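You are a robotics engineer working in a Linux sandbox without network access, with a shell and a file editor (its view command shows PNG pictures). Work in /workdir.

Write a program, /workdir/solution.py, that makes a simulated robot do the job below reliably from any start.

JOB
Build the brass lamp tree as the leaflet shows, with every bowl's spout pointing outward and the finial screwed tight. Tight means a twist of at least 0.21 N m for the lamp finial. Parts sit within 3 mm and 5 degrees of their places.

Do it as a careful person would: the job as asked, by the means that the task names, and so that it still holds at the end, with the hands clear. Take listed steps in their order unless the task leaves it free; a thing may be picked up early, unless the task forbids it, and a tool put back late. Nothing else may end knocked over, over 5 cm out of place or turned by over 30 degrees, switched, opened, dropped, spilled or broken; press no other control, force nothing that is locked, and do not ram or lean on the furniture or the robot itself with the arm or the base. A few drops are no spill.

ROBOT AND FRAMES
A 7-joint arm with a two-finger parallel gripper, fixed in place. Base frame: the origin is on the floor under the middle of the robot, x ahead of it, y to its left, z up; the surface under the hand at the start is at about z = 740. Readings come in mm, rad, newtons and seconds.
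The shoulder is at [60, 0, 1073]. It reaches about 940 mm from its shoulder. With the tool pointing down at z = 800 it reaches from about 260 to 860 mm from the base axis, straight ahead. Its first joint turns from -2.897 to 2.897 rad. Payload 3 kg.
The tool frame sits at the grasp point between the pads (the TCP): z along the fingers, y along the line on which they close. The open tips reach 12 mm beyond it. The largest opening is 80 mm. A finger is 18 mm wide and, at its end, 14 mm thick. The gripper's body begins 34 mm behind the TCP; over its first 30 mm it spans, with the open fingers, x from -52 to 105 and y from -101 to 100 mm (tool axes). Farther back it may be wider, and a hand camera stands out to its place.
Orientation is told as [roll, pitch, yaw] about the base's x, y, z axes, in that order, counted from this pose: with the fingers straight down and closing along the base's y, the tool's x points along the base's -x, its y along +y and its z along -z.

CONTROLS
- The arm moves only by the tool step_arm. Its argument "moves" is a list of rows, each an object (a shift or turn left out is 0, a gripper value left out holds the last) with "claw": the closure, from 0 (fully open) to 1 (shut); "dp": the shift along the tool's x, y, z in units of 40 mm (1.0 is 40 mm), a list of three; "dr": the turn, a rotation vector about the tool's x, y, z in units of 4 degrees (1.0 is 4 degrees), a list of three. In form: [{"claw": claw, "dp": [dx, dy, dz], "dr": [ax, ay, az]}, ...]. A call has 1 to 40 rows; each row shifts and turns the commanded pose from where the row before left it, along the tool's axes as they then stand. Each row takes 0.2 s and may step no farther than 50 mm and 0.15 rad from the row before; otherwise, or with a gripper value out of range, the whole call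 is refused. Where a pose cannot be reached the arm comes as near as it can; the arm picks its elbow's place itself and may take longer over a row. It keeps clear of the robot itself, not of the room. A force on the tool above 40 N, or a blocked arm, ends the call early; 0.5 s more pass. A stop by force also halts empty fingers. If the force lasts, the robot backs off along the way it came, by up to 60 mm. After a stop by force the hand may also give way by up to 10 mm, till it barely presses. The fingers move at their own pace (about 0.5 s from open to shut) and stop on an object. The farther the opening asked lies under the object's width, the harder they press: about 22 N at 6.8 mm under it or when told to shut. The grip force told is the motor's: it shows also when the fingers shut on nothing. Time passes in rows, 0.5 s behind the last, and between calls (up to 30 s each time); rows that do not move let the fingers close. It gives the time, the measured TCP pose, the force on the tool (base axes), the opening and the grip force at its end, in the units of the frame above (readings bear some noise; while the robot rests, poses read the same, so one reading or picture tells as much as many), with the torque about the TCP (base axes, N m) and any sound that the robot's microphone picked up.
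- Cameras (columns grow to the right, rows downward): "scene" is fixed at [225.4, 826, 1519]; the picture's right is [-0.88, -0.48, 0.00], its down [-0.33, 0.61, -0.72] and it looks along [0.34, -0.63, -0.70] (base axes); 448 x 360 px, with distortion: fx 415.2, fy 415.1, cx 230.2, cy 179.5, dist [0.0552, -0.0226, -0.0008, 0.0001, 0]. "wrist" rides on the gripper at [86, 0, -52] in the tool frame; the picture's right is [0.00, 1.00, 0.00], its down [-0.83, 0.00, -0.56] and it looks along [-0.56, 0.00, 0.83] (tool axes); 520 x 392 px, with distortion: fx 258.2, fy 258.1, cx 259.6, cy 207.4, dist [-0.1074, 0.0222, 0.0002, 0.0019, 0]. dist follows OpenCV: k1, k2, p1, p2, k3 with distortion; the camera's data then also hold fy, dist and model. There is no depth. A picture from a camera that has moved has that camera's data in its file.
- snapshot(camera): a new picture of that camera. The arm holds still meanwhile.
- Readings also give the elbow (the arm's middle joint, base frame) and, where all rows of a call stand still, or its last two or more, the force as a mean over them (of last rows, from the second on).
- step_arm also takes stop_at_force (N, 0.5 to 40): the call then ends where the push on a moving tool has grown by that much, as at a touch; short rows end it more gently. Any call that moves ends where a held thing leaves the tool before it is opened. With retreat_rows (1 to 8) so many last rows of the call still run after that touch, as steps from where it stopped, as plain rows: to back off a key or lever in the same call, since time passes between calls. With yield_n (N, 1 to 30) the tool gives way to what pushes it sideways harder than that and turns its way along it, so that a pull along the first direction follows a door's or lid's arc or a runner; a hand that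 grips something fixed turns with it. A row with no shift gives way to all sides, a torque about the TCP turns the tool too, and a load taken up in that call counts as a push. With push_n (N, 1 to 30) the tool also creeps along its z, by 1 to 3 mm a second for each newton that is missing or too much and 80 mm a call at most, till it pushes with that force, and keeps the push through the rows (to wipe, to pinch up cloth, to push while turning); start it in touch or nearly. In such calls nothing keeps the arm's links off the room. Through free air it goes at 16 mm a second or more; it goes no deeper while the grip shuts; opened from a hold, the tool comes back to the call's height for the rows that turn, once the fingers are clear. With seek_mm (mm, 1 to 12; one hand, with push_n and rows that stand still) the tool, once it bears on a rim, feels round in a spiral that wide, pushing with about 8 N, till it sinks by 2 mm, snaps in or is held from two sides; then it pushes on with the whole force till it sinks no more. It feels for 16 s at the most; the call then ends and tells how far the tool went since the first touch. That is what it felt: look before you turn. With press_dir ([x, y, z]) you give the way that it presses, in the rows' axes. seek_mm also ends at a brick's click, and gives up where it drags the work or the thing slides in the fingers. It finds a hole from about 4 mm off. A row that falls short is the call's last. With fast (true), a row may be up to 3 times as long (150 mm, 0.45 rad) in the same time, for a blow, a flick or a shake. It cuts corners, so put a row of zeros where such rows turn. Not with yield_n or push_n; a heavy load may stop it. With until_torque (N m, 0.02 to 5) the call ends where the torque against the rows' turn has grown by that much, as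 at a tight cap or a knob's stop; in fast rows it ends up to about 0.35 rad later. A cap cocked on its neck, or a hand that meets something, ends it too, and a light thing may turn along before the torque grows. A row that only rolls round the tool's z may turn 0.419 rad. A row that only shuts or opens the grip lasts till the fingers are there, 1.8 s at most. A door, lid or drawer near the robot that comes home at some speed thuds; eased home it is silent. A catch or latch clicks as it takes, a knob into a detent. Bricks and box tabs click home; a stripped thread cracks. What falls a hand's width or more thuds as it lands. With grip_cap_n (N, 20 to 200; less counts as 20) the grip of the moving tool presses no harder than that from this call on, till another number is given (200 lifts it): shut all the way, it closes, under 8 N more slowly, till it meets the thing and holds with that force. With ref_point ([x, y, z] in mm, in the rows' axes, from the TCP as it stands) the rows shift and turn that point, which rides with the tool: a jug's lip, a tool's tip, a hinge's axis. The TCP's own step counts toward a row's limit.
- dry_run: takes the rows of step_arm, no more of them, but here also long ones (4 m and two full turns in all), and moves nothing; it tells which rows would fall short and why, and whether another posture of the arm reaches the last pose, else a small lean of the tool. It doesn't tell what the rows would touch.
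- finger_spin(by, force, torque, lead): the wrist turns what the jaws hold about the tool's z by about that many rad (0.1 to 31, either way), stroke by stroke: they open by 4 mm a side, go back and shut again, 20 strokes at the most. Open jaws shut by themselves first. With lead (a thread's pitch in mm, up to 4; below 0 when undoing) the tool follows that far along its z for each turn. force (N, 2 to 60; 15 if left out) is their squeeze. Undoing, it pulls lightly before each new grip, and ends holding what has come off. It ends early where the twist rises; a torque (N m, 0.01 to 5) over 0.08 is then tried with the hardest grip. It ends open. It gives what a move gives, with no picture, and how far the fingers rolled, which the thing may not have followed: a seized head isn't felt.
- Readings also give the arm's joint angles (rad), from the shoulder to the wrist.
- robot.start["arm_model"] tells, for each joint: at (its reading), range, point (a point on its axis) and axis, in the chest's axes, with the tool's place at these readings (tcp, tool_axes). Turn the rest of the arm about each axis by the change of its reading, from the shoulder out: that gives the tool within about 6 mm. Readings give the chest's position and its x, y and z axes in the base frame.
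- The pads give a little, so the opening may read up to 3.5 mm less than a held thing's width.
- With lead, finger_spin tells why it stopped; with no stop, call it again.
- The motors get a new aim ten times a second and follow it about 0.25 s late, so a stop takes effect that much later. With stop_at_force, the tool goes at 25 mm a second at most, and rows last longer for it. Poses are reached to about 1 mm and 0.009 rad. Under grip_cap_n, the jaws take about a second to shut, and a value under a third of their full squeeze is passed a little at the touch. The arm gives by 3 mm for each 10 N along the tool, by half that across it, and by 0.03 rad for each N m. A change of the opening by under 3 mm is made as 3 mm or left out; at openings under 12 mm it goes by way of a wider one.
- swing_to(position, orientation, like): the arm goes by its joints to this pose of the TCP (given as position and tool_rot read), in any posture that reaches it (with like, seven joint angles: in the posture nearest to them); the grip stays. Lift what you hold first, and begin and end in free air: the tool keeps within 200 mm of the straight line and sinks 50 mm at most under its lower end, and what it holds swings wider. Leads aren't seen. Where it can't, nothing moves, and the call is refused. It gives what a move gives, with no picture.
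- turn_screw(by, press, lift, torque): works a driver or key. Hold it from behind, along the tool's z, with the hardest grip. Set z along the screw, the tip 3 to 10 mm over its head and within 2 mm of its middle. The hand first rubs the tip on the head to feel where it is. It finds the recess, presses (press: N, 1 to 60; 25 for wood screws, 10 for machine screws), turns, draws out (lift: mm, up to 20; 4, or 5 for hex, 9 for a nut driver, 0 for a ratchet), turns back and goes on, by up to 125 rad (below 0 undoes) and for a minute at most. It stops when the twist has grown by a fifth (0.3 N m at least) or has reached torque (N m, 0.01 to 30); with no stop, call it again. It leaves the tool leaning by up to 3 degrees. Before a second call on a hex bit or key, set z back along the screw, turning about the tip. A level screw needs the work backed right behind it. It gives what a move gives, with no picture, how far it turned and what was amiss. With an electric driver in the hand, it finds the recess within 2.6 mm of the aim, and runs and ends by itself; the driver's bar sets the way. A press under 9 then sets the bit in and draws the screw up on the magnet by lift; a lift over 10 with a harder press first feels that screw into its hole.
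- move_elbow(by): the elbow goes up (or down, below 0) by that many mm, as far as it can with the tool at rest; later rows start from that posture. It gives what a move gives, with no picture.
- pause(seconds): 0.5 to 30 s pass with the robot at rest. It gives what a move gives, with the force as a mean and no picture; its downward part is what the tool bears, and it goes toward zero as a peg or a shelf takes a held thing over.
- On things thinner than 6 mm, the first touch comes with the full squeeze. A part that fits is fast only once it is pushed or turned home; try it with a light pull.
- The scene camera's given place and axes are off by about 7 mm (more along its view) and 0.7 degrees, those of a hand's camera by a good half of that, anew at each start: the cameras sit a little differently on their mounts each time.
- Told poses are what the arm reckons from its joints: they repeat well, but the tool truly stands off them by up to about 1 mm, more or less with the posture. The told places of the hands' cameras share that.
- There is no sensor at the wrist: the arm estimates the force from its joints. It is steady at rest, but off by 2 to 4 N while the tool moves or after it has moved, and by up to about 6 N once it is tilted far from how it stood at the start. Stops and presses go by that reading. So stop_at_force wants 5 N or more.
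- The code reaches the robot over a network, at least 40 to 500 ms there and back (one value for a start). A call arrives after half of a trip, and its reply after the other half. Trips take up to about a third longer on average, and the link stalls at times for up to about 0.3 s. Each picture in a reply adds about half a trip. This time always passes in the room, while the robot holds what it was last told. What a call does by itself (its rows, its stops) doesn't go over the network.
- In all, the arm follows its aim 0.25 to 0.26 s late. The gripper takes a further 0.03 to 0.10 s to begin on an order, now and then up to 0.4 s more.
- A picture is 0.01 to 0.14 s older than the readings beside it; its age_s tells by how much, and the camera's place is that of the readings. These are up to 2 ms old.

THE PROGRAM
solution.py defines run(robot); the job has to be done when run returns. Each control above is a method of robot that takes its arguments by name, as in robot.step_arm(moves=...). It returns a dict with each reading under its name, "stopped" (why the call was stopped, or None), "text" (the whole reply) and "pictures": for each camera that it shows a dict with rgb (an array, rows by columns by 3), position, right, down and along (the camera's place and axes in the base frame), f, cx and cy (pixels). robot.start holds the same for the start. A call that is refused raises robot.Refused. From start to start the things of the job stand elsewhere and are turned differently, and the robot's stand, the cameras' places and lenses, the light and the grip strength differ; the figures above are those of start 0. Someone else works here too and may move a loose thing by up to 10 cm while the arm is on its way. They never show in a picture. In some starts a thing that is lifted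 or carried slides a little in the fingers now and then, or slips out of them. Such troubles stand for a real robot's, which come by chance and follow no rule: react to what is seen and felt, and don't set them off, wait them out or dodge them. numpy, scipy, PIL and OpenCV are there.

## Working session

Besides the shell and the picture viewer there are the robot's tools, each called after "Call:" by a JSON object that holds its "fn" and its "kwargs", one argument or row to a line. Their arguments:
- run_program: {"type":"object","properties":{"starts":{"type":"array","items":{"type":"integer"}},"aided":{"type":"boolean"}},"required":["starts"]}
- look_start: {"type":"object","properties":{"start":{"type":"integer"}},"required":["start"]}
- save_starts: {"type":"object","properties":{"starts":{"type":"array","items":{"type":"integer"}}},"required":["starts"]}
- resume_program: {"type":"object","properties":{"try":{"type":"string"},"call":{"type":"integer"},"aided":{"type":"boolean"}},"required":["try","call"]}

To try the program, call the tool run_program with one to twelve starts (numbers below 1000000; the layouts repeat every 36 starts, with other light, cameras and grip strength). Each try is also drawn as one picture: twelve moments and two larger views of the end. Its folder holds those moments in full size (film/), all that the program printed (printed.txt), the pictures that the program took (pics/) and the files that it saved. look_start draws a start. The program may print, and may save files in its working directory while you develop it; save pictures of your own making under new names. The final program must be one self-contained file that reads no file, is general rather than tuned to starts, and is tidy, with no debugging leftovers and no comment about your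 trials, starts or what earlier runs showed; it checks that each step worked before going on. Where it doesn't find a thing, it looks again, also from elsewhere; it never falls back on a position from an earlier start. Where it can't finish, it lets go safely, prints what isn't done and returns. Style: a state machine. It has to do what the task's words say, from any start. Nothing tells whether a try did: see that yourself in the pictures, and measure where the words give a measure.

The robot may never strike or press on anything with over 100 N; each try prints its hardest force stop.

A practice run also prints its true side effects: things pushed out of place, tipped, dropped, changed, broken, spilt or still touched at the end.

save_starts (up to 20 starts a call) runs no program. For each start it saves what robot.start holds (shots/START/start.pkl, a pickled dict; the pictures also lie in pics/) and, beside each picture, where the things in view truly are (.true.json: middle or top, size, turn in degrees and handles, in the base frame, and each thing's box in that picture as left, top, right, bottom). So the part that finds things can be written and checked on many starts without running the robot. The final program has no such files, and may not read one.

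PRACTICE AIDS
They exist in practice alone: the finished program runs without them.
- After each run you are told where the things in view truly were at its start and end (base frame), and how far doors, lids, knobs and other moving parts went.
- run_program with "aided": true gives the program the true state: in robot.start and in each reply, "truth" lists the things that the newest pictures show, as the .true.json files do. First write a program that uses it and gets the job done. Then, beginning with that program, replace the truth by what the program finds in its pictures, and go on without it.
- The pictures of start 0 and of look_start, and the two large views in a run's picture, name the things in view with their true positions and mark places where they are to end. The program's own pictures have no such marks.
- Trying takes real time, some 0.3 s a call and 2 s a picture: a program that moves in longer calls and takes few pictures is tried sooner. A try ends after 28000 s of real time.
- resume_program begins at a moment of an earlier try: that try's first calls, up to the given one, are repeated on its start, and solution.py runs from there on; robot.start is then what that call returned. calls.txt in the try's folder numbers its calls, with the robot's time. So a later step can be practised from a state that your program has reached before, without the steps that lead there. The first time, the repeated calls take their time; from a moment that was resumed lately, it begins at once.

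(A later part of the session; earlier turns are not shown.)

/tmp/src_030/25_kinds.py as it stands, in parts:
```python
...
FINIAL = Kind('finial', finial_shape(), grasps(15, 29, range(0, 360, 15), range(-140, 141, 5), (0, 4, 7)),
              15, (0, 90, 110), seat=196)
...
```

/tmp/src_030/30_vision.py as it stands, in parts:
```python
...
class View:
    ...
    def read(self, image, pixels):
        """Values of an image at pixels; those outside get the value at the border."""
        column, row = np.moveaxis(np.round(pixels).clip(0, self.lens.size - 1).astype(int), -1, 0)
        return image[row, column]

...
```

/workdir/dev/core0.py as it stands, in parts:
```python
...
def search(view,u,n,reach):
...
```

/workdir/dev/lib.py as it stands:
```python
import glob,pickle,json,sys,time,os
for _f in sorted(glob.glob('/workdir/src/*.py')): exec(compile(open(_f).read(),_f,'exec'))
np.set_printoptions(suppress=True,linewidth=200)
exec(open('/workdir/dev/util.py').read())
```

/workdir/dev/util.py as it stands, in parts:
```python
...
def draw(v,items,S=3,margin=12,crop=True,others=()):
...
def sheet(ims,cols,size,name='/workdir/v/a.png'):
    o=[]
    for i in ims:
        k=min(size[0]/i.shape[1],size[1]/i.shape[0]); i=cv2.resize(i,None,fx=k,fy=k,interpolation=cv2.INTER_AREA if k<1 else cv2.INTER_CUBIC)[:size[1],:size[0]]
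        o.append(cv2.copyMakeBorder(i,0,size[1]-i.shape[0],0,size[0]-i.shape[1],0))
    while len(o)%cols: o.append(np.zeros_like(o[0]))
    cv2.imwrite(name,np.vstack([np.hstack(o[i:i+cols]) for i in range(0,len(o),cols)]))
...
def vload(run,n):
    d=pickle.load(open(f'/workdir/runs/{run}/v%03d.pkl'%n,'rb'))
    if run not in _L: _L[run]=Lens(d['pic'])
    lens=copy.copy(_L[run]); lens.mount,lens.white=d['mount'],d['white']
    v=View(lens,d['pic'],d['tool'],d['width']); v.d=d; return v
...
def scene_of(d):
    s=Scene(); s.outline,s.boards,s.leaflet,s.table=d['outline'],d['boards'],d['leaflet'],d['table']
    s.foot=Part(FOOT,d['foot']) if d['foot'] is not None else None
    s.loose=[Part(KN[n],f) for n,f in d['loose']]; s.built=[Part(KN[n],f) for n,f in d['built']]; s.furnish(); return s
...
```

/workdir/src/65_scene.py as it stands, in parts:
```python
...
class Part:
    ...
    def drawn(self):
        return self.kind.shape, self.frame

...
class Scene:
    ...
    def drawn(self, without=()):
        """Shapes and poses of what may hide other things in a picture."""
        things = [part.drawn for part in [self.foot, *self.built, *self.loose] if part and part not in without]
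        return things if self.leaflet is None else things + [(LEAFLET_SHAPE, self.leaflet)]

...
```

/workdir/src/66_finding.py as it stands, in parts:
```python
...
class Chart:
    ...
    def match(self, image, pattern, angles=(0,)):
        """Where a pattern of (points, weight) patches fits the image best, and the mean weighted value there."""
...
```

```bash
cd /workdir; cat src/00_head.py src/10_geometry.py src/50_arm.py; sed -n 145,165p src/20_shapes.py
```

```text
"""Builds the brass lamp tree: wide cross, brass bowls, stem, narrow cross, copper bowls, finial."""
import collections
import contextlib
import copy
import functools
import itertools
import typing

import cv2
import numpy as np
from scipy.spatial import ConvexHull
from scipy.spatial.transform import Rotation

# --------------------------------------------------------------------------
# Geometry. Lengths are in mm, angles in rad, a pose is a 4 x 4 matrix.
# --------------------------------------------------------------------------
DEG = np.pi / 180
EX, EY, EZ = np.eye(3)


def unit(v):
    return v / np.maximum(np.linalg.norm(v, axis=-1, keepdims=True), 1e-9)


def turn(vector):
    """Rotation matrix of a rotation vector."""
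    return cv2.Rodrigues(np.asarray(vector, float))[0]


def turn_vector(matrix):
    return Rotation.from_matrix(matrix).as_rotvec()


def pose(position=(0, 0, 0), axes=np.eye(3)):
    result = np.eye(4)
    result[:3, :3], result[:3, 3] = axes, position
    return result


def spin(angle, axis=EZ):
    return pose(axes=turn(axis * angle))


def inverse(frame):
    return pose(-frame[:3, :3].T @ frame[:3, 3], frame[:3, :3].T)


def apply(frame, points):
    return np.asarray(points, float) @ frame[:3, :3].T + frame[:3, 3]


def shifted(frame, shift):
    return pose(frame[:3, 3] + shift, frame[:3, :3])


def turned(frame, vector, pivot):
    """The frame turned by a rotation vector about a point."""
    axes = turn(vector)
    return pose(pivot + axes @ (frame[:3, 3] - pivot), axes @ frame[:3, :3])


def heading(vector):
    return np.arctan2(vector[1], vector[0])


def level(angle):
    """Horizontal unit vector of a heading."""
    return np.array([np.cos(angle), np.sin(angle), 0.0])


def wrap(angle, period=2 * np.pi):
    return (angle + period / 2) % period - period / 2


def tilt(frame):
    return np.arccos(np.clip(frame[2, 2], -1, 1))


def gap(a, b):
    """Distance and angle between two poses."""
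    return np.linalg.norm(a[:3, 3] - b[:3, 3]), np.linalg.norm(turn_vector(a[:3, :3] @ b[:3, :3].T))


def between(a, b, share):
    axes = turn(share * turn_vector(b[:3, :3] @ a[:3, :3].T)) @ a[:3, :3]
    return pose(a[:3, 3] + share * (b[:3, 3] - a[:3, 3]), axes)


# --------------------------------------------------------------------------
# The arm: its joints, and the calls that move it.
# --------------------------------------------------------------------------
WIDEST = 80.0


class Joints:
    """Forward and inverse kinematics, for many poses at a time."""

    def __init__(self, start):
        model = start['arm_model']
        chest = pose(start['chest position'], np.array(start['chest axes']).T)
        self.zero = np.array(model['at'])
        self.points = apply(chest, model['point'])
        self.axes = unit(np.array(model['axis']) @ chest[:3, :3].T)
        self.tool = chest @ pose(model['tcp'], Rotation.from_matrix(np.array(model['tool_axes']).T).as_matrix())
        self.low, self.high = (np.array(model['range']) + [0.08, -0.08]).T
        self.low[3] = 0.6       # keeps the elbow from stretching
        self.shoulder = self.points[0]

    def forward(self, angles):
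        """Tool poses, and each joint's point and axis."""
        frames, points, axes = np.tile(np.eye(4), (len(angles), 1, 1)), [], []
        for point, axis, change in zip(self.points, self.axes, (angles - self.zero).T):
            points.append(frames[:, :3, :3] @ point + frames[:, :3, 3])
            axes.append(frames[:, :3, :3] @ axis)
            link = np.tile(np.eye(4), (len(angles), 1, 1))
            link[:, :3, :3] = Rotation.from_rotvec(change[:, None] * axis).as_matrix()
            link[:, :3, 3] = point - link[:, :3, :3] @ point
            frames = frames @ link
        return frames @ self.tool, np.stack(points, 1), np.stack(axes, 1)

    def strain(self, angles):
        """Grows from 0 as joints near their ends, and as the elbow and the forearm roll aside."""
        room = np.minimum(angles - self.low, self.high - angles)
        return (np.maximum(1 - room / 0.45, 0) ** 2).sum(-1) + 0.25 * angles[..., 2] ** 2 + 0.1 * angles[..., 4] ** 2

    def inverse(self, goals, seeds=None, rounds=40):
        """Joint angles for tool poses, and which poses they reach. Without seeds, easy postures are sought."""
        goals = np.asarray(goals)
        angles = self.first_guess(goals) if seeds is None else np.array(seeds, float)
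        for count in range(rounds):
            tools, points, axes = self.forward(angles)
            twist = Rotation.from_matrix(goals[:, :3, :3] @ tools[:, :3, :3].transpose(0, 2, 1)).as_rotvec()
            error = np.c_[(goals - tools)[:, :3, 3] / 300, twist]
            slopes = np.concatenate([np.cross(axes, tools[:, None, :3, 3] - points) / 300, axes], 2)
            back = slopes @ np.linalg.inv(slopes.transpose(0, 2, 1) @ slopes + 2e-3 * np.eye(6))
            change = (back @ error[..., None])[..., 0]
            if seeds is None and count < rounds - 8:
                nudged = angles[:, None] + 1e-3 * np.eye(7)
                wish = -80 * (self.strain(nudged) - self.strain(angles)[:, None])[..., None]
                change += (wish - back @ (slopes.transpose(0, 2, 1) @ wish))[..., 0]
            change /= np.maximum(np.abs(change).max(1, keepdims=True) / 0.4, 1)
            angles = np.clip(angles + change, self.low, self.high)
        return angles, np.abs(error).max(1) < 2e-3

    def first_guess(self, goals):
        bearing = heading((goals[:, :3, 3] - 200 * goals[:, :3, 2] - self.shoulder).T)
        roll = wrap(bearing - heading(goals[:, :3, 1].T) + np.pi / 2 - self.middle_roll) + self.middle_roll
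        angles = np.tile([0, 0.3, 0, 1.9, 0, 0.95, 0], (len(goals), 1))
        angles[:, 0], angles[:, 6] = bearing, roll
        return angles

    @property
    def middle_roll(self):
        return (self.low[6] + self.high[6]) / 2


class Arm:
    def __init__(self, robot):
        self.robot, self.claw = robot, 0.0
        self.joints = Joints(robot.start)
        self.lens = Lens(robot.start['pictures']['wrist'])
        self.note(robot.start)

    def note(self, reply, aim=None):
        """Takes in the readings of a reply. The aim is the commanded pose, if the call ran to its end."""
        self.tool = pose(reply['position'], Rotation.from_euler('xyz', reply['tool_rot']).as_matrix() @ TOOL_DOWN)
        self.angles, self.width = np.array(reply['joint angles']), reply['grip_width']
        self.stopped, self.clock = reply['stopped'], reply['clock']
        kept = aim is not None and not self.stopped and gap(aim, self.tool)[0] < 6
        self.aim, self.settled = aim if kept else self.tool, False

    def line(self, goal, step=20.0, rest=3, about=np.zeros(3), **options):
        """Goes straight to a pose, at step mm a row. The point 'about' of the tool frame is the one to go straight."""
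        start, end = self.aim @ pose(about), goal @ pose(about)
        distance, angle = gap(start, end)
        count = int(max(distance / step, angle / min(0.12, step / 100))) + 1
        poses = [between(start, end, k / count) @ pose(-about) for k in range(count + 1)] + [goal] * rest
        rows = [inverse(a) @ b for a, b in zip(poses, poses[1:])]
        rows = [{'claw': self.claw, 'dp': (row[:3, 3] / 40).tolist(),
                 'dr': (turn_vector(row[:3, :3]) / (4 * DEG)).tolist()} for row in rows]
        for first in range(0, len(rows), 40):
            reply = self.robot.step_arm(moves=rows[first:first + 40], **options)
            self.note(reply, poses[min(first + 40, len(rows))])
            if self.stopped:
                return False
        self.settled = rest >= 3
        return True

    def home_in(self, goal):
        """Goes to a pose and takes out what friction in the joints leaves over."""
        reached = self.line(goal, step=10)
        for _ in range(3):
            distance, angle = gap(goal, self.tool)
            if not reached or distance > 6 or (distance < 0.3 and angle < 0.3 * DEG):
                break
            reached = self.line(goal @ inverse(self.tool) @ self.aim)
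        return reached

    def swing(self, goal, angles):
        orientation = Rotation.from_matrix(goal[:3, :3] @ TOOL_DOWN).as_euler('xyz')
        self.note(self.robot.swing_to(position=goal[:3, 3].tolist(), orientation=orientation.tolist(),
                                      like=angles.tolist()), goal)
        return not self.stopped

    def grip(self, width):
        claw = float(np.clip(1 - width / WIDEST, 0, 1))
        if claw != self.claw:
            self.claw = claw
            self.note(self.robot.step_arm(moves=[{'claw': claw}] * 3), self.aim)
            self.settled = True

    def seek(self, reach):
        """Presses the held part down lightly and feels round for the way in."""
        self.note(self.robot.step_arm(moves=[{'claw': self.claw}] * 5, push_n=8, seek_mm=reach,
                                      press_dir=(-self.aim[2, :3]).tolist()))

    def spin(self, angle, torque):
        """Screws in what stands between the fingers. Tells how far they rolled, and whether the twist rose to the torque."""
        reply = self.robot.finger_spin(by=angle, force=15, torque=torque, lead=THREAD_PITCH)
        self.note(reply)
        self.claw = 1 - self.width / WIDEST
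        twisted = 'twist' in (self.stopped or '')
        if self.stopped and not twisted:
            raise Trouble('the fingers were stopped at the finial')
        return reply.get('fingers rolled', 0), twisted

    def rest(self, seconds=0.5):
        self.note(self.robot.pause(seconds=seconds), self.aim)
        self.settled = True

    def look(self):
        if not self.settled:
            self.rest()
        return View(self.lens, self.robot.snapshot(camera='wrist')['pictures']['wrist'], self.tool, self.width)



def finger_shape(width):
    """Both fingers in the tool frame, at an opening."""
    pieces = [cuboid((-9, 0, -6.5), (9, 14.4, 11)),
              np.vstack([cuboid((-9, 8, -6.5), (9, 15.7, -6)), cuboid((-10.5, 16, -23), (10.5, 25.3, -22))]),
              cuboid((-10.5, 1, -36), (10.5, 25.3, -20))]
    edges = np.array([[(8.6, 13.17, 9.91), (5.76, 2.17, 11.71)], [(8.91, 14.31, 8.05), (9.02, 14.35, -5.34)],
                      [(9.14, 16.44, -7.45), (10.34, 24.56, -21.51)], [(10.48, 25.31, -24.08), (10.56, 25.21, -30.2)],
                      [(9.04, 9.36, 7.2), (9.0, 9.46, -4.88)], [(-8.95, 6.82, -6.02), (-8.88, 1.44, -5.44)],
                      [(-9.07, 8.78, -7.43), (-9.59, 12.36, -13.85)], [(8.11, 7.96, -6.31), (-7.06, 8.05, -6.17)]])
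    sides = [np.array([1, side, 1]) for side in (1, -1)]
    out = EY * width / 2
    return (Shape([(piece + out) * side for piece in pieces for side in sides]),
            Shape([], [((edge + out) * side, None) for edge in edges for side in sides]))


FOOT_SHAPE = foot_shape()
```

```bash
cd /workdir/dev; W=170 ./lg 031 109 230 760 | grep -v "^ *\(lamp\|whole\|base\) " | grep -v "examine.*bowl"; cat > /tmp/t6.py <<'E'
exec(open('lib.py').read())
ims=[]
for run,ns,last in (('031_start109',(35,36,37),38),('030_start137',(43,44,45),46)):
  d=vload(run,last).d['scene']; T=[f for n,f in d['loose'] if n=='finial'][0]
  for n in ns:
    v=vload(run,n); ims.append(draw(v,[(FINIAL.shape,T)],S=5,margin=20,others=scene_of(v.d['scene']).drawn()))
sheet(ims,3,(520,440))
E
python3 /tmp/t6.py
```

```text
 240 c104 examine v35-37 cpu18 finial [669.7 -30.0 761.7 y43.2 t109.9@-137] s0.33
 278 c116 examine v38-40 cpu16 stem [778.4 -34.9 756.1 y-126.8 t89.7@-127] s0.41
 345 c142 examine v45-47 cpu11 -
 360 c159 examine v cpu1 -
 396 c159 survey v50-56 cpu12 
 rod 0.7
 rod 2.0
 rod 2.1
 rod 3.4
 rod 1.4
 rod -1.6
 rod 0.3
 rod 1.3
 466 c180 sight_foot v57-68 cpu4 [614.6 32.7 740.6 y84.0 t0.0@0]
 481 c225 examine v cpu1 -
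 481 c225 choose v cpu8 finial [669.7 -30.0 761.7 y43.2 t109.9@-137] cost 10.7 L35/0 w50 own 4.1 to table
 settle v71 finial d[ 0.5 -0.5 -0.2] r[-0.5 0.5 -0.6] s0.42
 520 c225 pick v71-72 cpu1 w 65.7 F0
 539 c237 examine v73-75 cpu4 finial [658.9 -36.9 761.0 y79.6 t108.8@-100] s0.39
 539 c248 examine v cpu0 -
 539 c248 choose v cpu4 finial [658.9 -36.9 761.0 y79.6 t108.8@-100] cost 7.5 L33/0 w29 own 0.6 to table
 settle v76 finial d[ 0.4 -0.2 -0.1] r[-0. 0. -0.2] s0.49
 STOP step_arm c261 stopped in row 4: the held thing left the tool [0.5, -0.4, 1.3]
 569 c248 pick !! Trouble('the arm was stopped on its way')
 574 c261 recover v cpu0 
 601 c262 survey v77-83 cpu10 
 rod -2.0
 rod -3.2
 rod -0.5
 rod -1.3
 650 c284 sight_foot v84-91 cpu3 [614.4 32.8 740.5 y83.6 t0.0@0]
 676 c307 examine v92-94 cpu5 finial [655.5 -34.9 760.3 y81.1 t109.0@-99] s0.33
 676 c319 examine v cpu1 -
 676 c319 choose v cpu8 finial [655.5 -34.9 760.3 y81.1 t109.0@-99] cost 8.8 L25/0 w32 own 2.3 to table
 settle v95 finial d[ 0.4 -0.5 -0.4] r[-0.9 0.1 -0.1] s0.45
 feel v96 d[ 0.5 -0.7 -0.3] r[-0.2 -0.2 1.6] s0.52
 706 c319 pick v95-96 cpu2 w 30.1 F32
 716 c330 carry v cpu1 [341.2 317.7 755.1 y40.0 t90.0@40] L9/5 slide 0 cost 1.5
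 feel v97 d[-0.4 -0.1 0.1] r[-0.1 0.2 1.7] s0.57
 716 c333 aim v97-97 cpu1 [341.2 317.7 755.1 y40.0 t90.0@40]
 726 c334 lower v cpu0 short -0.1 F [-0.6, -0.9, -1.5]
 730 c339 release v cpu0 
 settle v98 finial d[ 0.2 -0.9 -0.2] r[ 0.3 -0.4 0.1] s0.15
 730 c341 check_table v98-98 cpu0 
 740 c342 examine v99-100 cpu2 finial [345.8 320.5 760.2 y-139.3 t108.2@41] s0.52
 740 c349 examine v cpu0 -
 740 c349 choose v cpu10 stem [778.4 -34.9 756.1 y-126.8 t89.7@-127] cost 10.9 L-11/9 w56 own 2.9 to table
END clock 2630.0 real 4367 pics 330 calls 1285
```

View /workdir/v/a.png

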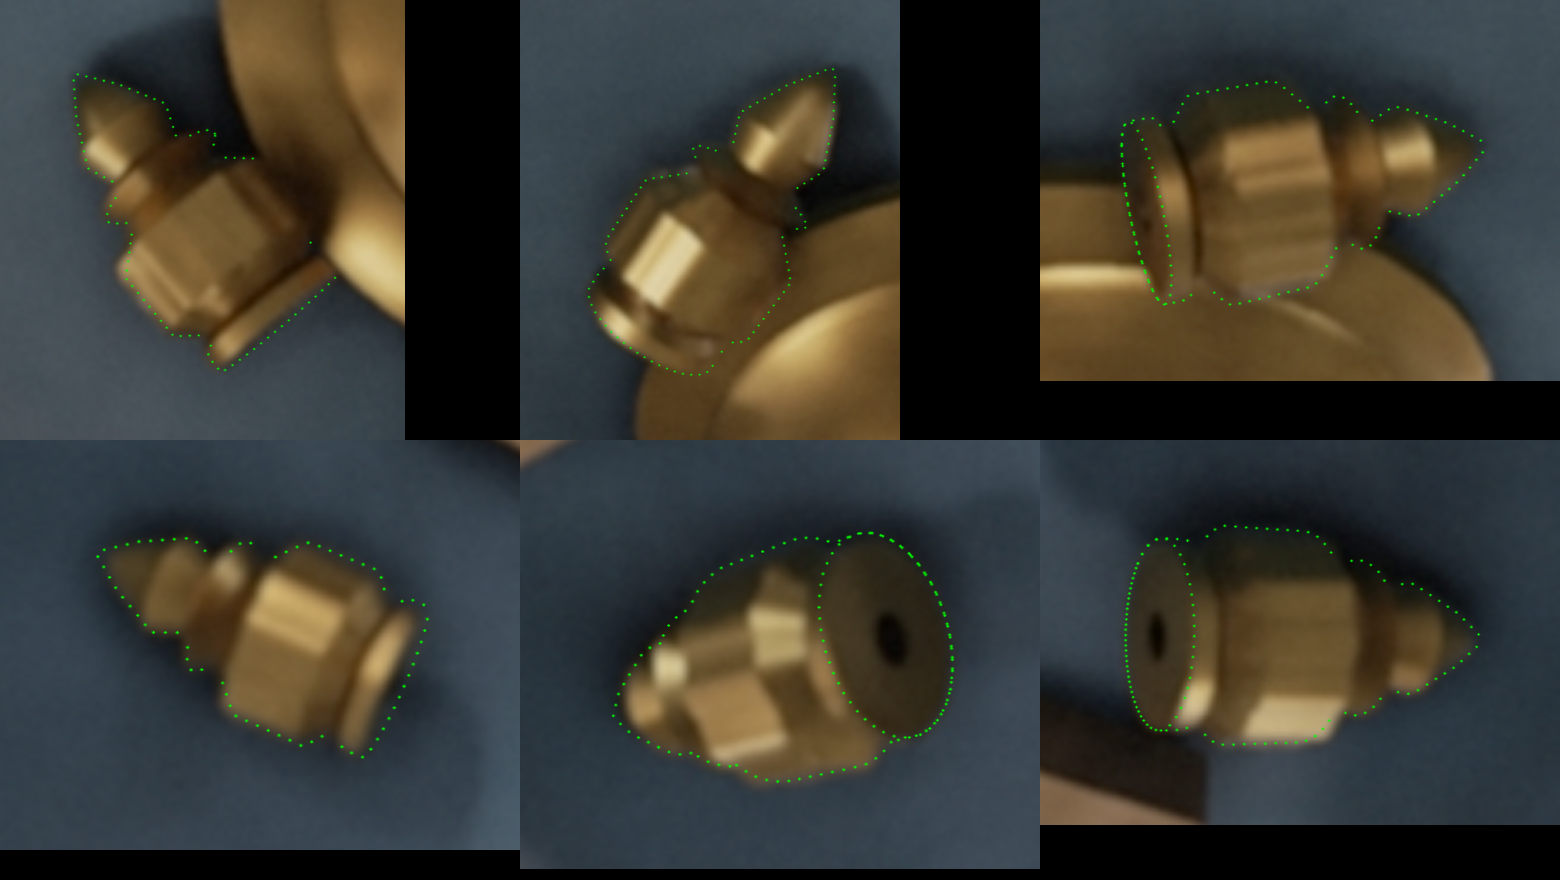

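```bash
cd /workdir/runs; python3 - <<'E'
import re,glob,collections,numpy as np
D=collections.defaultdict(list)
for f in glob.glob('0[23][901]_start*/log.txt'):
    if int(f[:3])<29: continue
    pend=[]
    for l in open(f):
        m=re.match(r'\s+(settle|feel|base|lamp|whole) v(\d+) (.*)s(\d\.\d\d)',l)
        if m: pend.append(m); continue
        m=re.match(r'\s*\d+ c\d+ (\w+)',l)
        if m:
            for p in pend:
                kind=re.match(r'[a-z ]*?(?= d\[| True| False|d\[)',p[3]); kind=kind[0].strip() if kind else ''
                D[m[1],p[1],kind].append((float(p[4]),f[:12].rstrip('/l'),p[2]))
            pend=[]
            e=re.search(r'examine .*cpu\d+ ([a-z ]+) \[.*s(\d\.\d\d)',l)
            if e: D['examine','',e[1]].append((float(e[2]),f[:12].rstrip('/l'),''))
for k in sorted(D):
    v=sorted(D[k]); print(k,len(v),'med %.2f'%np.median([x[0] for x in v]),[x[0] for x in v[:9]])
E
```

```text
('adjust', 'feel', '') 35 med 0.53 [0.37, 0.42, 0.44, 0.44, 0.45, 0.45, 0.47, 0.49, 0.5]
('aim', 'base', 'foot') 118 med 0.59 [0.0, 0.27, 0.39, 0.44, 0.45, 0.46, 0.46, 0.46, 0.46]
('aim', 'base', 'narrow cross') 140 med 0.52 [0.31, 0.33, 0.34, 0.34, 0.35, 0.38, 0.38, 0.38, 0.39]
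('aim', 'base', 'wide cross') 148 med 0.59 [0.34, 0.38, 0.39, 0.4, 0.4, 0.4, 0.41, 0.41, 0.41]
('aim', 'feel', '') 474 med 0.57 [0.35, 0.38, 0.4, 0.4, 0.4, 0.41, 0.41, 0.42, 0.42]
('check_finial', 'lamp', 'finial') 64 med 0.60 [0.17, 0.49, 0.52, 0.53, 0.55, 0.55, 0.55, 0.55, 0.56]
('check_finial', 'whole', '') 64 med 0.60 [0.45, 0.46, 0.47, 0.47, 0.5, 0.51, 0.52, 0.52, 0.53]
('check_lamp', 'lamp', 'brass bowl') 192 med 0.35 [0.05, 0.05, 0.06, 0.06, 0.06, 0.06, 0.06, 0.07, 0.07]
('check_lamp', 'lamp', 'copper bowl') 145 med 0.39 [0.18, 0.19, 0.2, 0.21, 0.21, 0.21, 0.22, 0.22, 0.22]
('check_lamp', 'lamp', 'finial') 28 med 0.63 [0.33, 0.41, 0.53, 0.55, 0.56, 0.59, 0.6, 0.61, 0.61]
('check_lamp', 'lamp', 'narrow cross') 28 med 0.51 [0.38, 0.38, 0.4, 0.43, 0.43, 0.45, 0.46, 0.47, 0.48]
('check_lamp', 'lamp', 'stem') 28 med 0.40 [0.19, 0.21, 0.24, 0.28, 0.31, 0.32, 0.32, 0.33, 0.34]
('check_lamp', 'lamp', 'wide cross') 33 med 0.57 [0.41, 0.43, 0.45, 0.49, 0.5, 0.52, 0.53, 0.53, 0.53]
('check_table', 'settle', 'brass bowl') 22 med 0.46 [0.09, 0.09, 0.09, 0.11, 0.14, 0.17, 0.17, 0.21, 0.24]
('check_table', 'settle', 'copper bowl') 20 med 0.53 [0.07, 0.11, 0.11, 0.12, 0.16, 0.17, 0.25, 0.26, 0.49]
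('check_table', 'settle', 'finial') 27 med 0.49 [0.11, 0.13, 0.15, 0.15, 0.15, 0.16, 0.17, 0.18, 0.2]
('check_table', 'settle', 'stem') 8 med 0.69 [0.57, 0.6, 0.65, 0.69, 0.7, 0.8, 0.81, 0.83]
('examine', '', 'brass bowl') 204 med 0.59 [0.37, 0.37, 0.38, 0.38, 0.38, 0.39, 0.39, 0.4, 0.41]
('examine', '', 'copper bowl') 148 med 0.56 [0.42, 0.43, 0.46, 0.46, 0.46, 0.47, 0.47, 0.47, 0.47]
('examine', '', 'finial') 68 med 0.53 [0.33, 0.33, 0.35, 0.39, 0.42, 0.44, 0.45, 0.46, 0.46]
('examine', '', 'narrow cross') 36 med 0.65 [0.5, 0.51, 0.52, 0.53, 0.55, 0.57, 0.6, 0.6, 0.6]
('examine', '', 'stem') 34 med 0.69 [0.41, 0.52, 0.52, 0.55, 0.57, 0.59, 0.59, 0.59, 0.62]
('examine', '', 'wide cross') 37 med 0.61 [0.5, 0.51, 0.52, 0.52, 0.53, 0.53, 0.53, 0.54, 0.55]
('inspect', 'lamp', 'brass bowl') 655 med 0.57 [0.1, 0.1, 0.28, 0.31, 0.34, 0.36, 0.37, 0.38, 0.38]
('inspect', 'lamp', 'copper bowl') 316 med 0.54 [0.24, 0.3, 0.33, 0.34, 0.35, 0.37, 0.38, 0.38, 0.38]
('inspect', 'whole', '') 223 med 0.67 [0.25, 0.49, 0.52, 0.53, 0.54, 0.54, 0.56, 0.56, 0.56]
('pick', 'feel', '') 465 med 0.57 [0.08, 0.13, 0.2, 0.22, 0.24, 0.26, 0.31, 0.32, 0.32]
('pick', 'settle', 'brass bowl') 198 med 0.58 [0.03, 0.28, 0.32, 0.32, 0.37, 0.39, 0.39, 0.39, 0.41]
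('pick', 'settle', 'copper bowl') 157 med 0.58 [0.33, 0.38, 0.39, 0.41, 0.41, 0.42, 0.44, 0.44, 0.45]
('pick', 'settle', 'finial') 67 med 0.50 [0.05, 0.18, 0.27, 0.3, 0.31, 0.34, 0.38, 0.39, 0.4]
('pick', 'settle', 'narrow cross') 31 med 0.58 [0.06, 0.37, 0.43, 0.45, 0.51, 0.52, 0.52, 0.54, 0.54]
('pick', 'settle', 'stem') 37 med 0.58 [0.17, 0.36, 0.44, 0.47, 0.48, 0.5, 0.51, 0.51, 0.52]
('pick', 'settle', 'wide cross') 37 med 0.59 [0.49, 0.5, 0.5, 0.51, 0.52, 0.53, 0.53, 0.53, 0.53]
('screw', 'whole', '') 36 med 0.61 [0.49, 0.5, 0.52, 0.52, 0.53, 0.53, 0.55, 0.56, 0.56]
('survey', 'whole', '') 71 med 0.62 [0.46, 0.53, 0.54, 0.55, 0.55, 0.55, 0.56, 0.56, 0.57]
```

```bash
cd /workdir; cat src/*.py > /tmp/all.py; python3 -m pyflakes /tmp/all.py; awk 'length>120{printf "%s:%d:%d: %s\n", FILENAME, FNR, length, $0}' src/*.py | sed 's#src/##; s/_[a-z]*\.py//' ; python3 - <<'E'
import re,collections
s=open('/tmp/all.py').read()
names=set(re.findall(r'def (\w+)',s))|set(re.findall(r'\b([A-Z][A-Z_]{2,})\b',s))|set(re.findall(r'self\.(\w+)',s))
for n in sorted(names):
    if len(re.findall(r'\b'+n+r'\b',s))<2: print('once',n)
E
```

```text
20:69:123:     corners = [(np.array([corner + (bottom + 5) * EZ, corner + 180 * EZ]), unit(corner)) for corner in square(3.95, 0)[:4]]
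20:120:123:             lines += [pair for pair, both in zip(np.stack([self.lip[:-1], self.lip[1:]], 1), near[:-1] & near[1:]) if both]
25:35:130:     return Grasp(tool @ pose(EY * (high + low) / 2), np.ceil((high - low) / 2 - 0.3) * 2, (askew / 0.2) ** 2 + (slope / 0.5) ** 2)
25:70:130:         holds = [pinch(self.shape, inverse(frame) @ hand(waist, side * DEG, lean * DEG) @ spin(roll * DEG, EX) @ pose(-EZ * back))
25:71:131:                  for side in range(0, 360, 10) for lean in range(-25, 46, 10) for roll in range(-20, 21, 10) for back in (1, 4, 7)]
25:96:134:             holds += [Grasp(shifted(hold.tool, upright.tool[:3, 3]), hold.width, hold.cost + on_spout + (hold.tool[:2, 2] ** 2).sum())
25:107:121: STEM = Kind('stem', stem_shape(), grasps(25, 32, range(0, 360, 15), range(-140, 141, 10), (0, 4)), 25, (0, 90), seat=116)
30:44:121:         self.covered = (self.maps[0] > 2) & (self.maps[0] < columns - 3) & (self.maps[1] > 2) & (self.maps[1] < rows - 3)
30:67:129:         rows, columns = (np.mgrid[:self.lens.size[1], :self.lens.size[0]] - self.lens.centre[::-1, None, None]) / self.lens.focus
30:69:128:         return np.maximum((right * columns + down * rows + along) / np.sqrt(columns ** 2 + rows ** 2 + 1), 0).astype(np.float32)
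30:128:127:         lines = [shape.points[np.r_[loop, loop[0]]] for loop in loops] + shape.marks(apply(inverse(frame), self.camera[:3, 3]))
30:141:128:         past_fingers = np.abs(apply(inverse(self.tool) @ frame, own)[:, 1]) < (self.width / 2 + 1.5 if shape.pieces else np.inf)
50:130:125:         """Screws in what stands between the fingers. Tells how far they rolled, and whether the twist rose to the torque."""
60:71:127:                 distance[rows] = np.minimum(distance[rows], box_distance(into(frames[rows], self.clumps[clump]), boxes).min(1))
65:6:130:                        for across in np.arange(5) / 5 for up in np.arange(4) / 4])     # in tiles, as some may lie behind a camera
65:96:129:         return self.furniture + self.unknown + self.lamp(built) + [part.obstacle() for part in self.loose if part not in without]
65:119:130:         return [Obstacle.solid(pose([*spot[:2], self.ground(spot, 20)]), (-25, -25, 0), (25, 25, 50), 2, 10) for spot, _ in found]
65:132:122:             return [Place(frame, cross, PEG) for frame in frames if all(gap(frame, part.frame)[0] > 20 for part in built)]
65:167:132:         spots = np.c_[shoulder[0] + reach * np.cos(bearing), shoulder[1] + reach * np.sin(bearing), np.full(len(reach), self.table)]
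65:171:130:         rooms += [np.linalg.norm((spots - other.middle)[:, :2], axis=1) - (160 if other is self.foot else other.kind.shape.radius)
66:105:131:         scene.move_lamp(shifted(foot, shift * (np.linalg.norm(shift) > 2)) @ spin(angle * (scene.clamped or abs(angle) > 7 * DEG)))
66:156:131:     return sum((image * view.silhouette(shape, frame)).sum() * (view.project(apply(frame, shape.middle))[1] / view.lens.focus) ** 2
66:188:122:     return [(gains[k].max(), shifted(kind.rests[k], spot + shifts[gains[k].argmax()])) for k in np.argsort(-gains.max(1))]
66:218:122:     images = {metal: [evidence(view, metal, scene.drawn()) for view in views] for metal in {kind.metal for kind in kinds}}
66:241:132:     rivals = [merit(part) for part in parts if part.kind is not best.kind or 15 * DEG < best.kind.turned_by(part.frame, best.frame)]
70:32:121:         """The direction in which the hand leaves a grasp: upward, but straight back from under the parts on the lamp."""
70:46:127:             cost[blocked] = 4 + 0.3 * crowding(obstacles, np.concatenate([steps, sweep(steps[:, -1], 200 * EZ, 12)], 1), boxes)
70:103:128:                 stops.insert(1, np.array([(start[1][0] + end[1][0]) / 2, -0.15, 0, 2.0, 0, 1.2, (start[1][6] + end[1][6]) / 2]))
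70:145:125:         if distance < 160 and angle < 50 * DEG and np.abs(angles - self.arm.angles).max() < 1.0 and self.goes_straight(goal):
70:169:122:         """Lowers the held part until it touches: on a free spot if it can, with the hand leaning as it did at 'taken'."""
70:192:124:             return (crowding(obstacles, path, boxes) + self.rising(path[:, -1], boxes, obstacles, obstacles))[0] - room / 25
70:196:124:     def view_of(self, target, distances, slopes, unlike=(), without=(), sides=np.arange(0, 360, 20) * DEG, slope_cost=0.25):
75:34:127:         obstacles, lamp = self.scene.obstacles([part], built), self.scene.lamp([other for other in built if other is not part])
75:60:129:             higher = self.access(part, frames, holds, built, max(APPROACH, entry - slide + 10), np.isinf(cost)) + own + slide / 8
75:139:134:             holds = [hold for hold in suited(suited(part.kind.holds, targets), [places[rows[0]]]) if abs(up @ hold.tool[:3, 1]) < 0.1]
75:144:126:                 cost[rows] = (taking[:, best] + self.placing(part, targets, [holds[k] for k in best], later)[0].min(0)).min(1)
75:174:126:         near = [other for other in self.scene.loose if other is not part and np.linalg.norm(other.middle - part.middle) < 200]
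80:26:123:         self.views, self.searched = [], []      # the newest pictures of the table, and the spots in them looked at closely
80:90:127:             self.views += self.pilot.views_of(4, scene.foot.frame[:3, 3], (300, 340), (40, 48, 56), scene.built + [scene.foot])
80:99:124:             view = self.pilot.view_of(apply(scene.foot.frame, 140 * EZ), distances, slopes, unlike, [scene.foot], **options)
80:112:124:         scene.stand_foot(calibrate(self.arm.lens, self.finger_views, views, pose(foot[:3, 3]) @ spin(heading(foot[:3, 0]))))
80:200:132:         if np.isinf(crowding(strays, sweep([tool], out * APPROACH), hand_boxes(arm.width))[0]) and not self.tried('finding strays'):
80:315:129:             if self.arm.line(shifted(self.arm.aim, EZ * (self.slide - before)), step=2.5 if before < 25 else 4, stop_at_force=9):
80:367:124:         """Looks whether the part sits in its seat. When the last bowl of a cross does, the whole lamp is due for a look."""
80:374:123:         """The state that puts right what is amiss with a part of the lamp, or None. A doubt is settled by closer views."""
80:404:124:         for cross, kind in [(cross, kind) for cross in scene.built for kind in (BRASS, COPPER) if cross.kind is kind.cross]:
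80:411:125:                                 if is_there(scene, views, part) and find_on_lamp(scene, part, views) and part.support > 0.45]
80:418:132:             if len(bowls) == kind.count and not scene.clamped and stray > RING_ERROR * (1 + self.tried('putting a part right') / 6):
80:452:122:         frame, support = fit(FINIAL.shape, finial.frame, [view], (2, 2, 0.2, 0.1, 0.1, 0.1), others=scene.drawn([finial]))
80:471:123:         print('The lamp tree is built, %s.' % ('and its finial is tight' if self.tight else 'but its finial is not tight'))
once BORDER_REPLICATE
once CHAIN_APPROX_SIMPLE
once INTER_LINEAR
once MORPH_OPEN
once RETR_EXTERNAL
once TM_CCORR
once WARP_INVERSE_MAP
python3.13: No module named pyflakes
```

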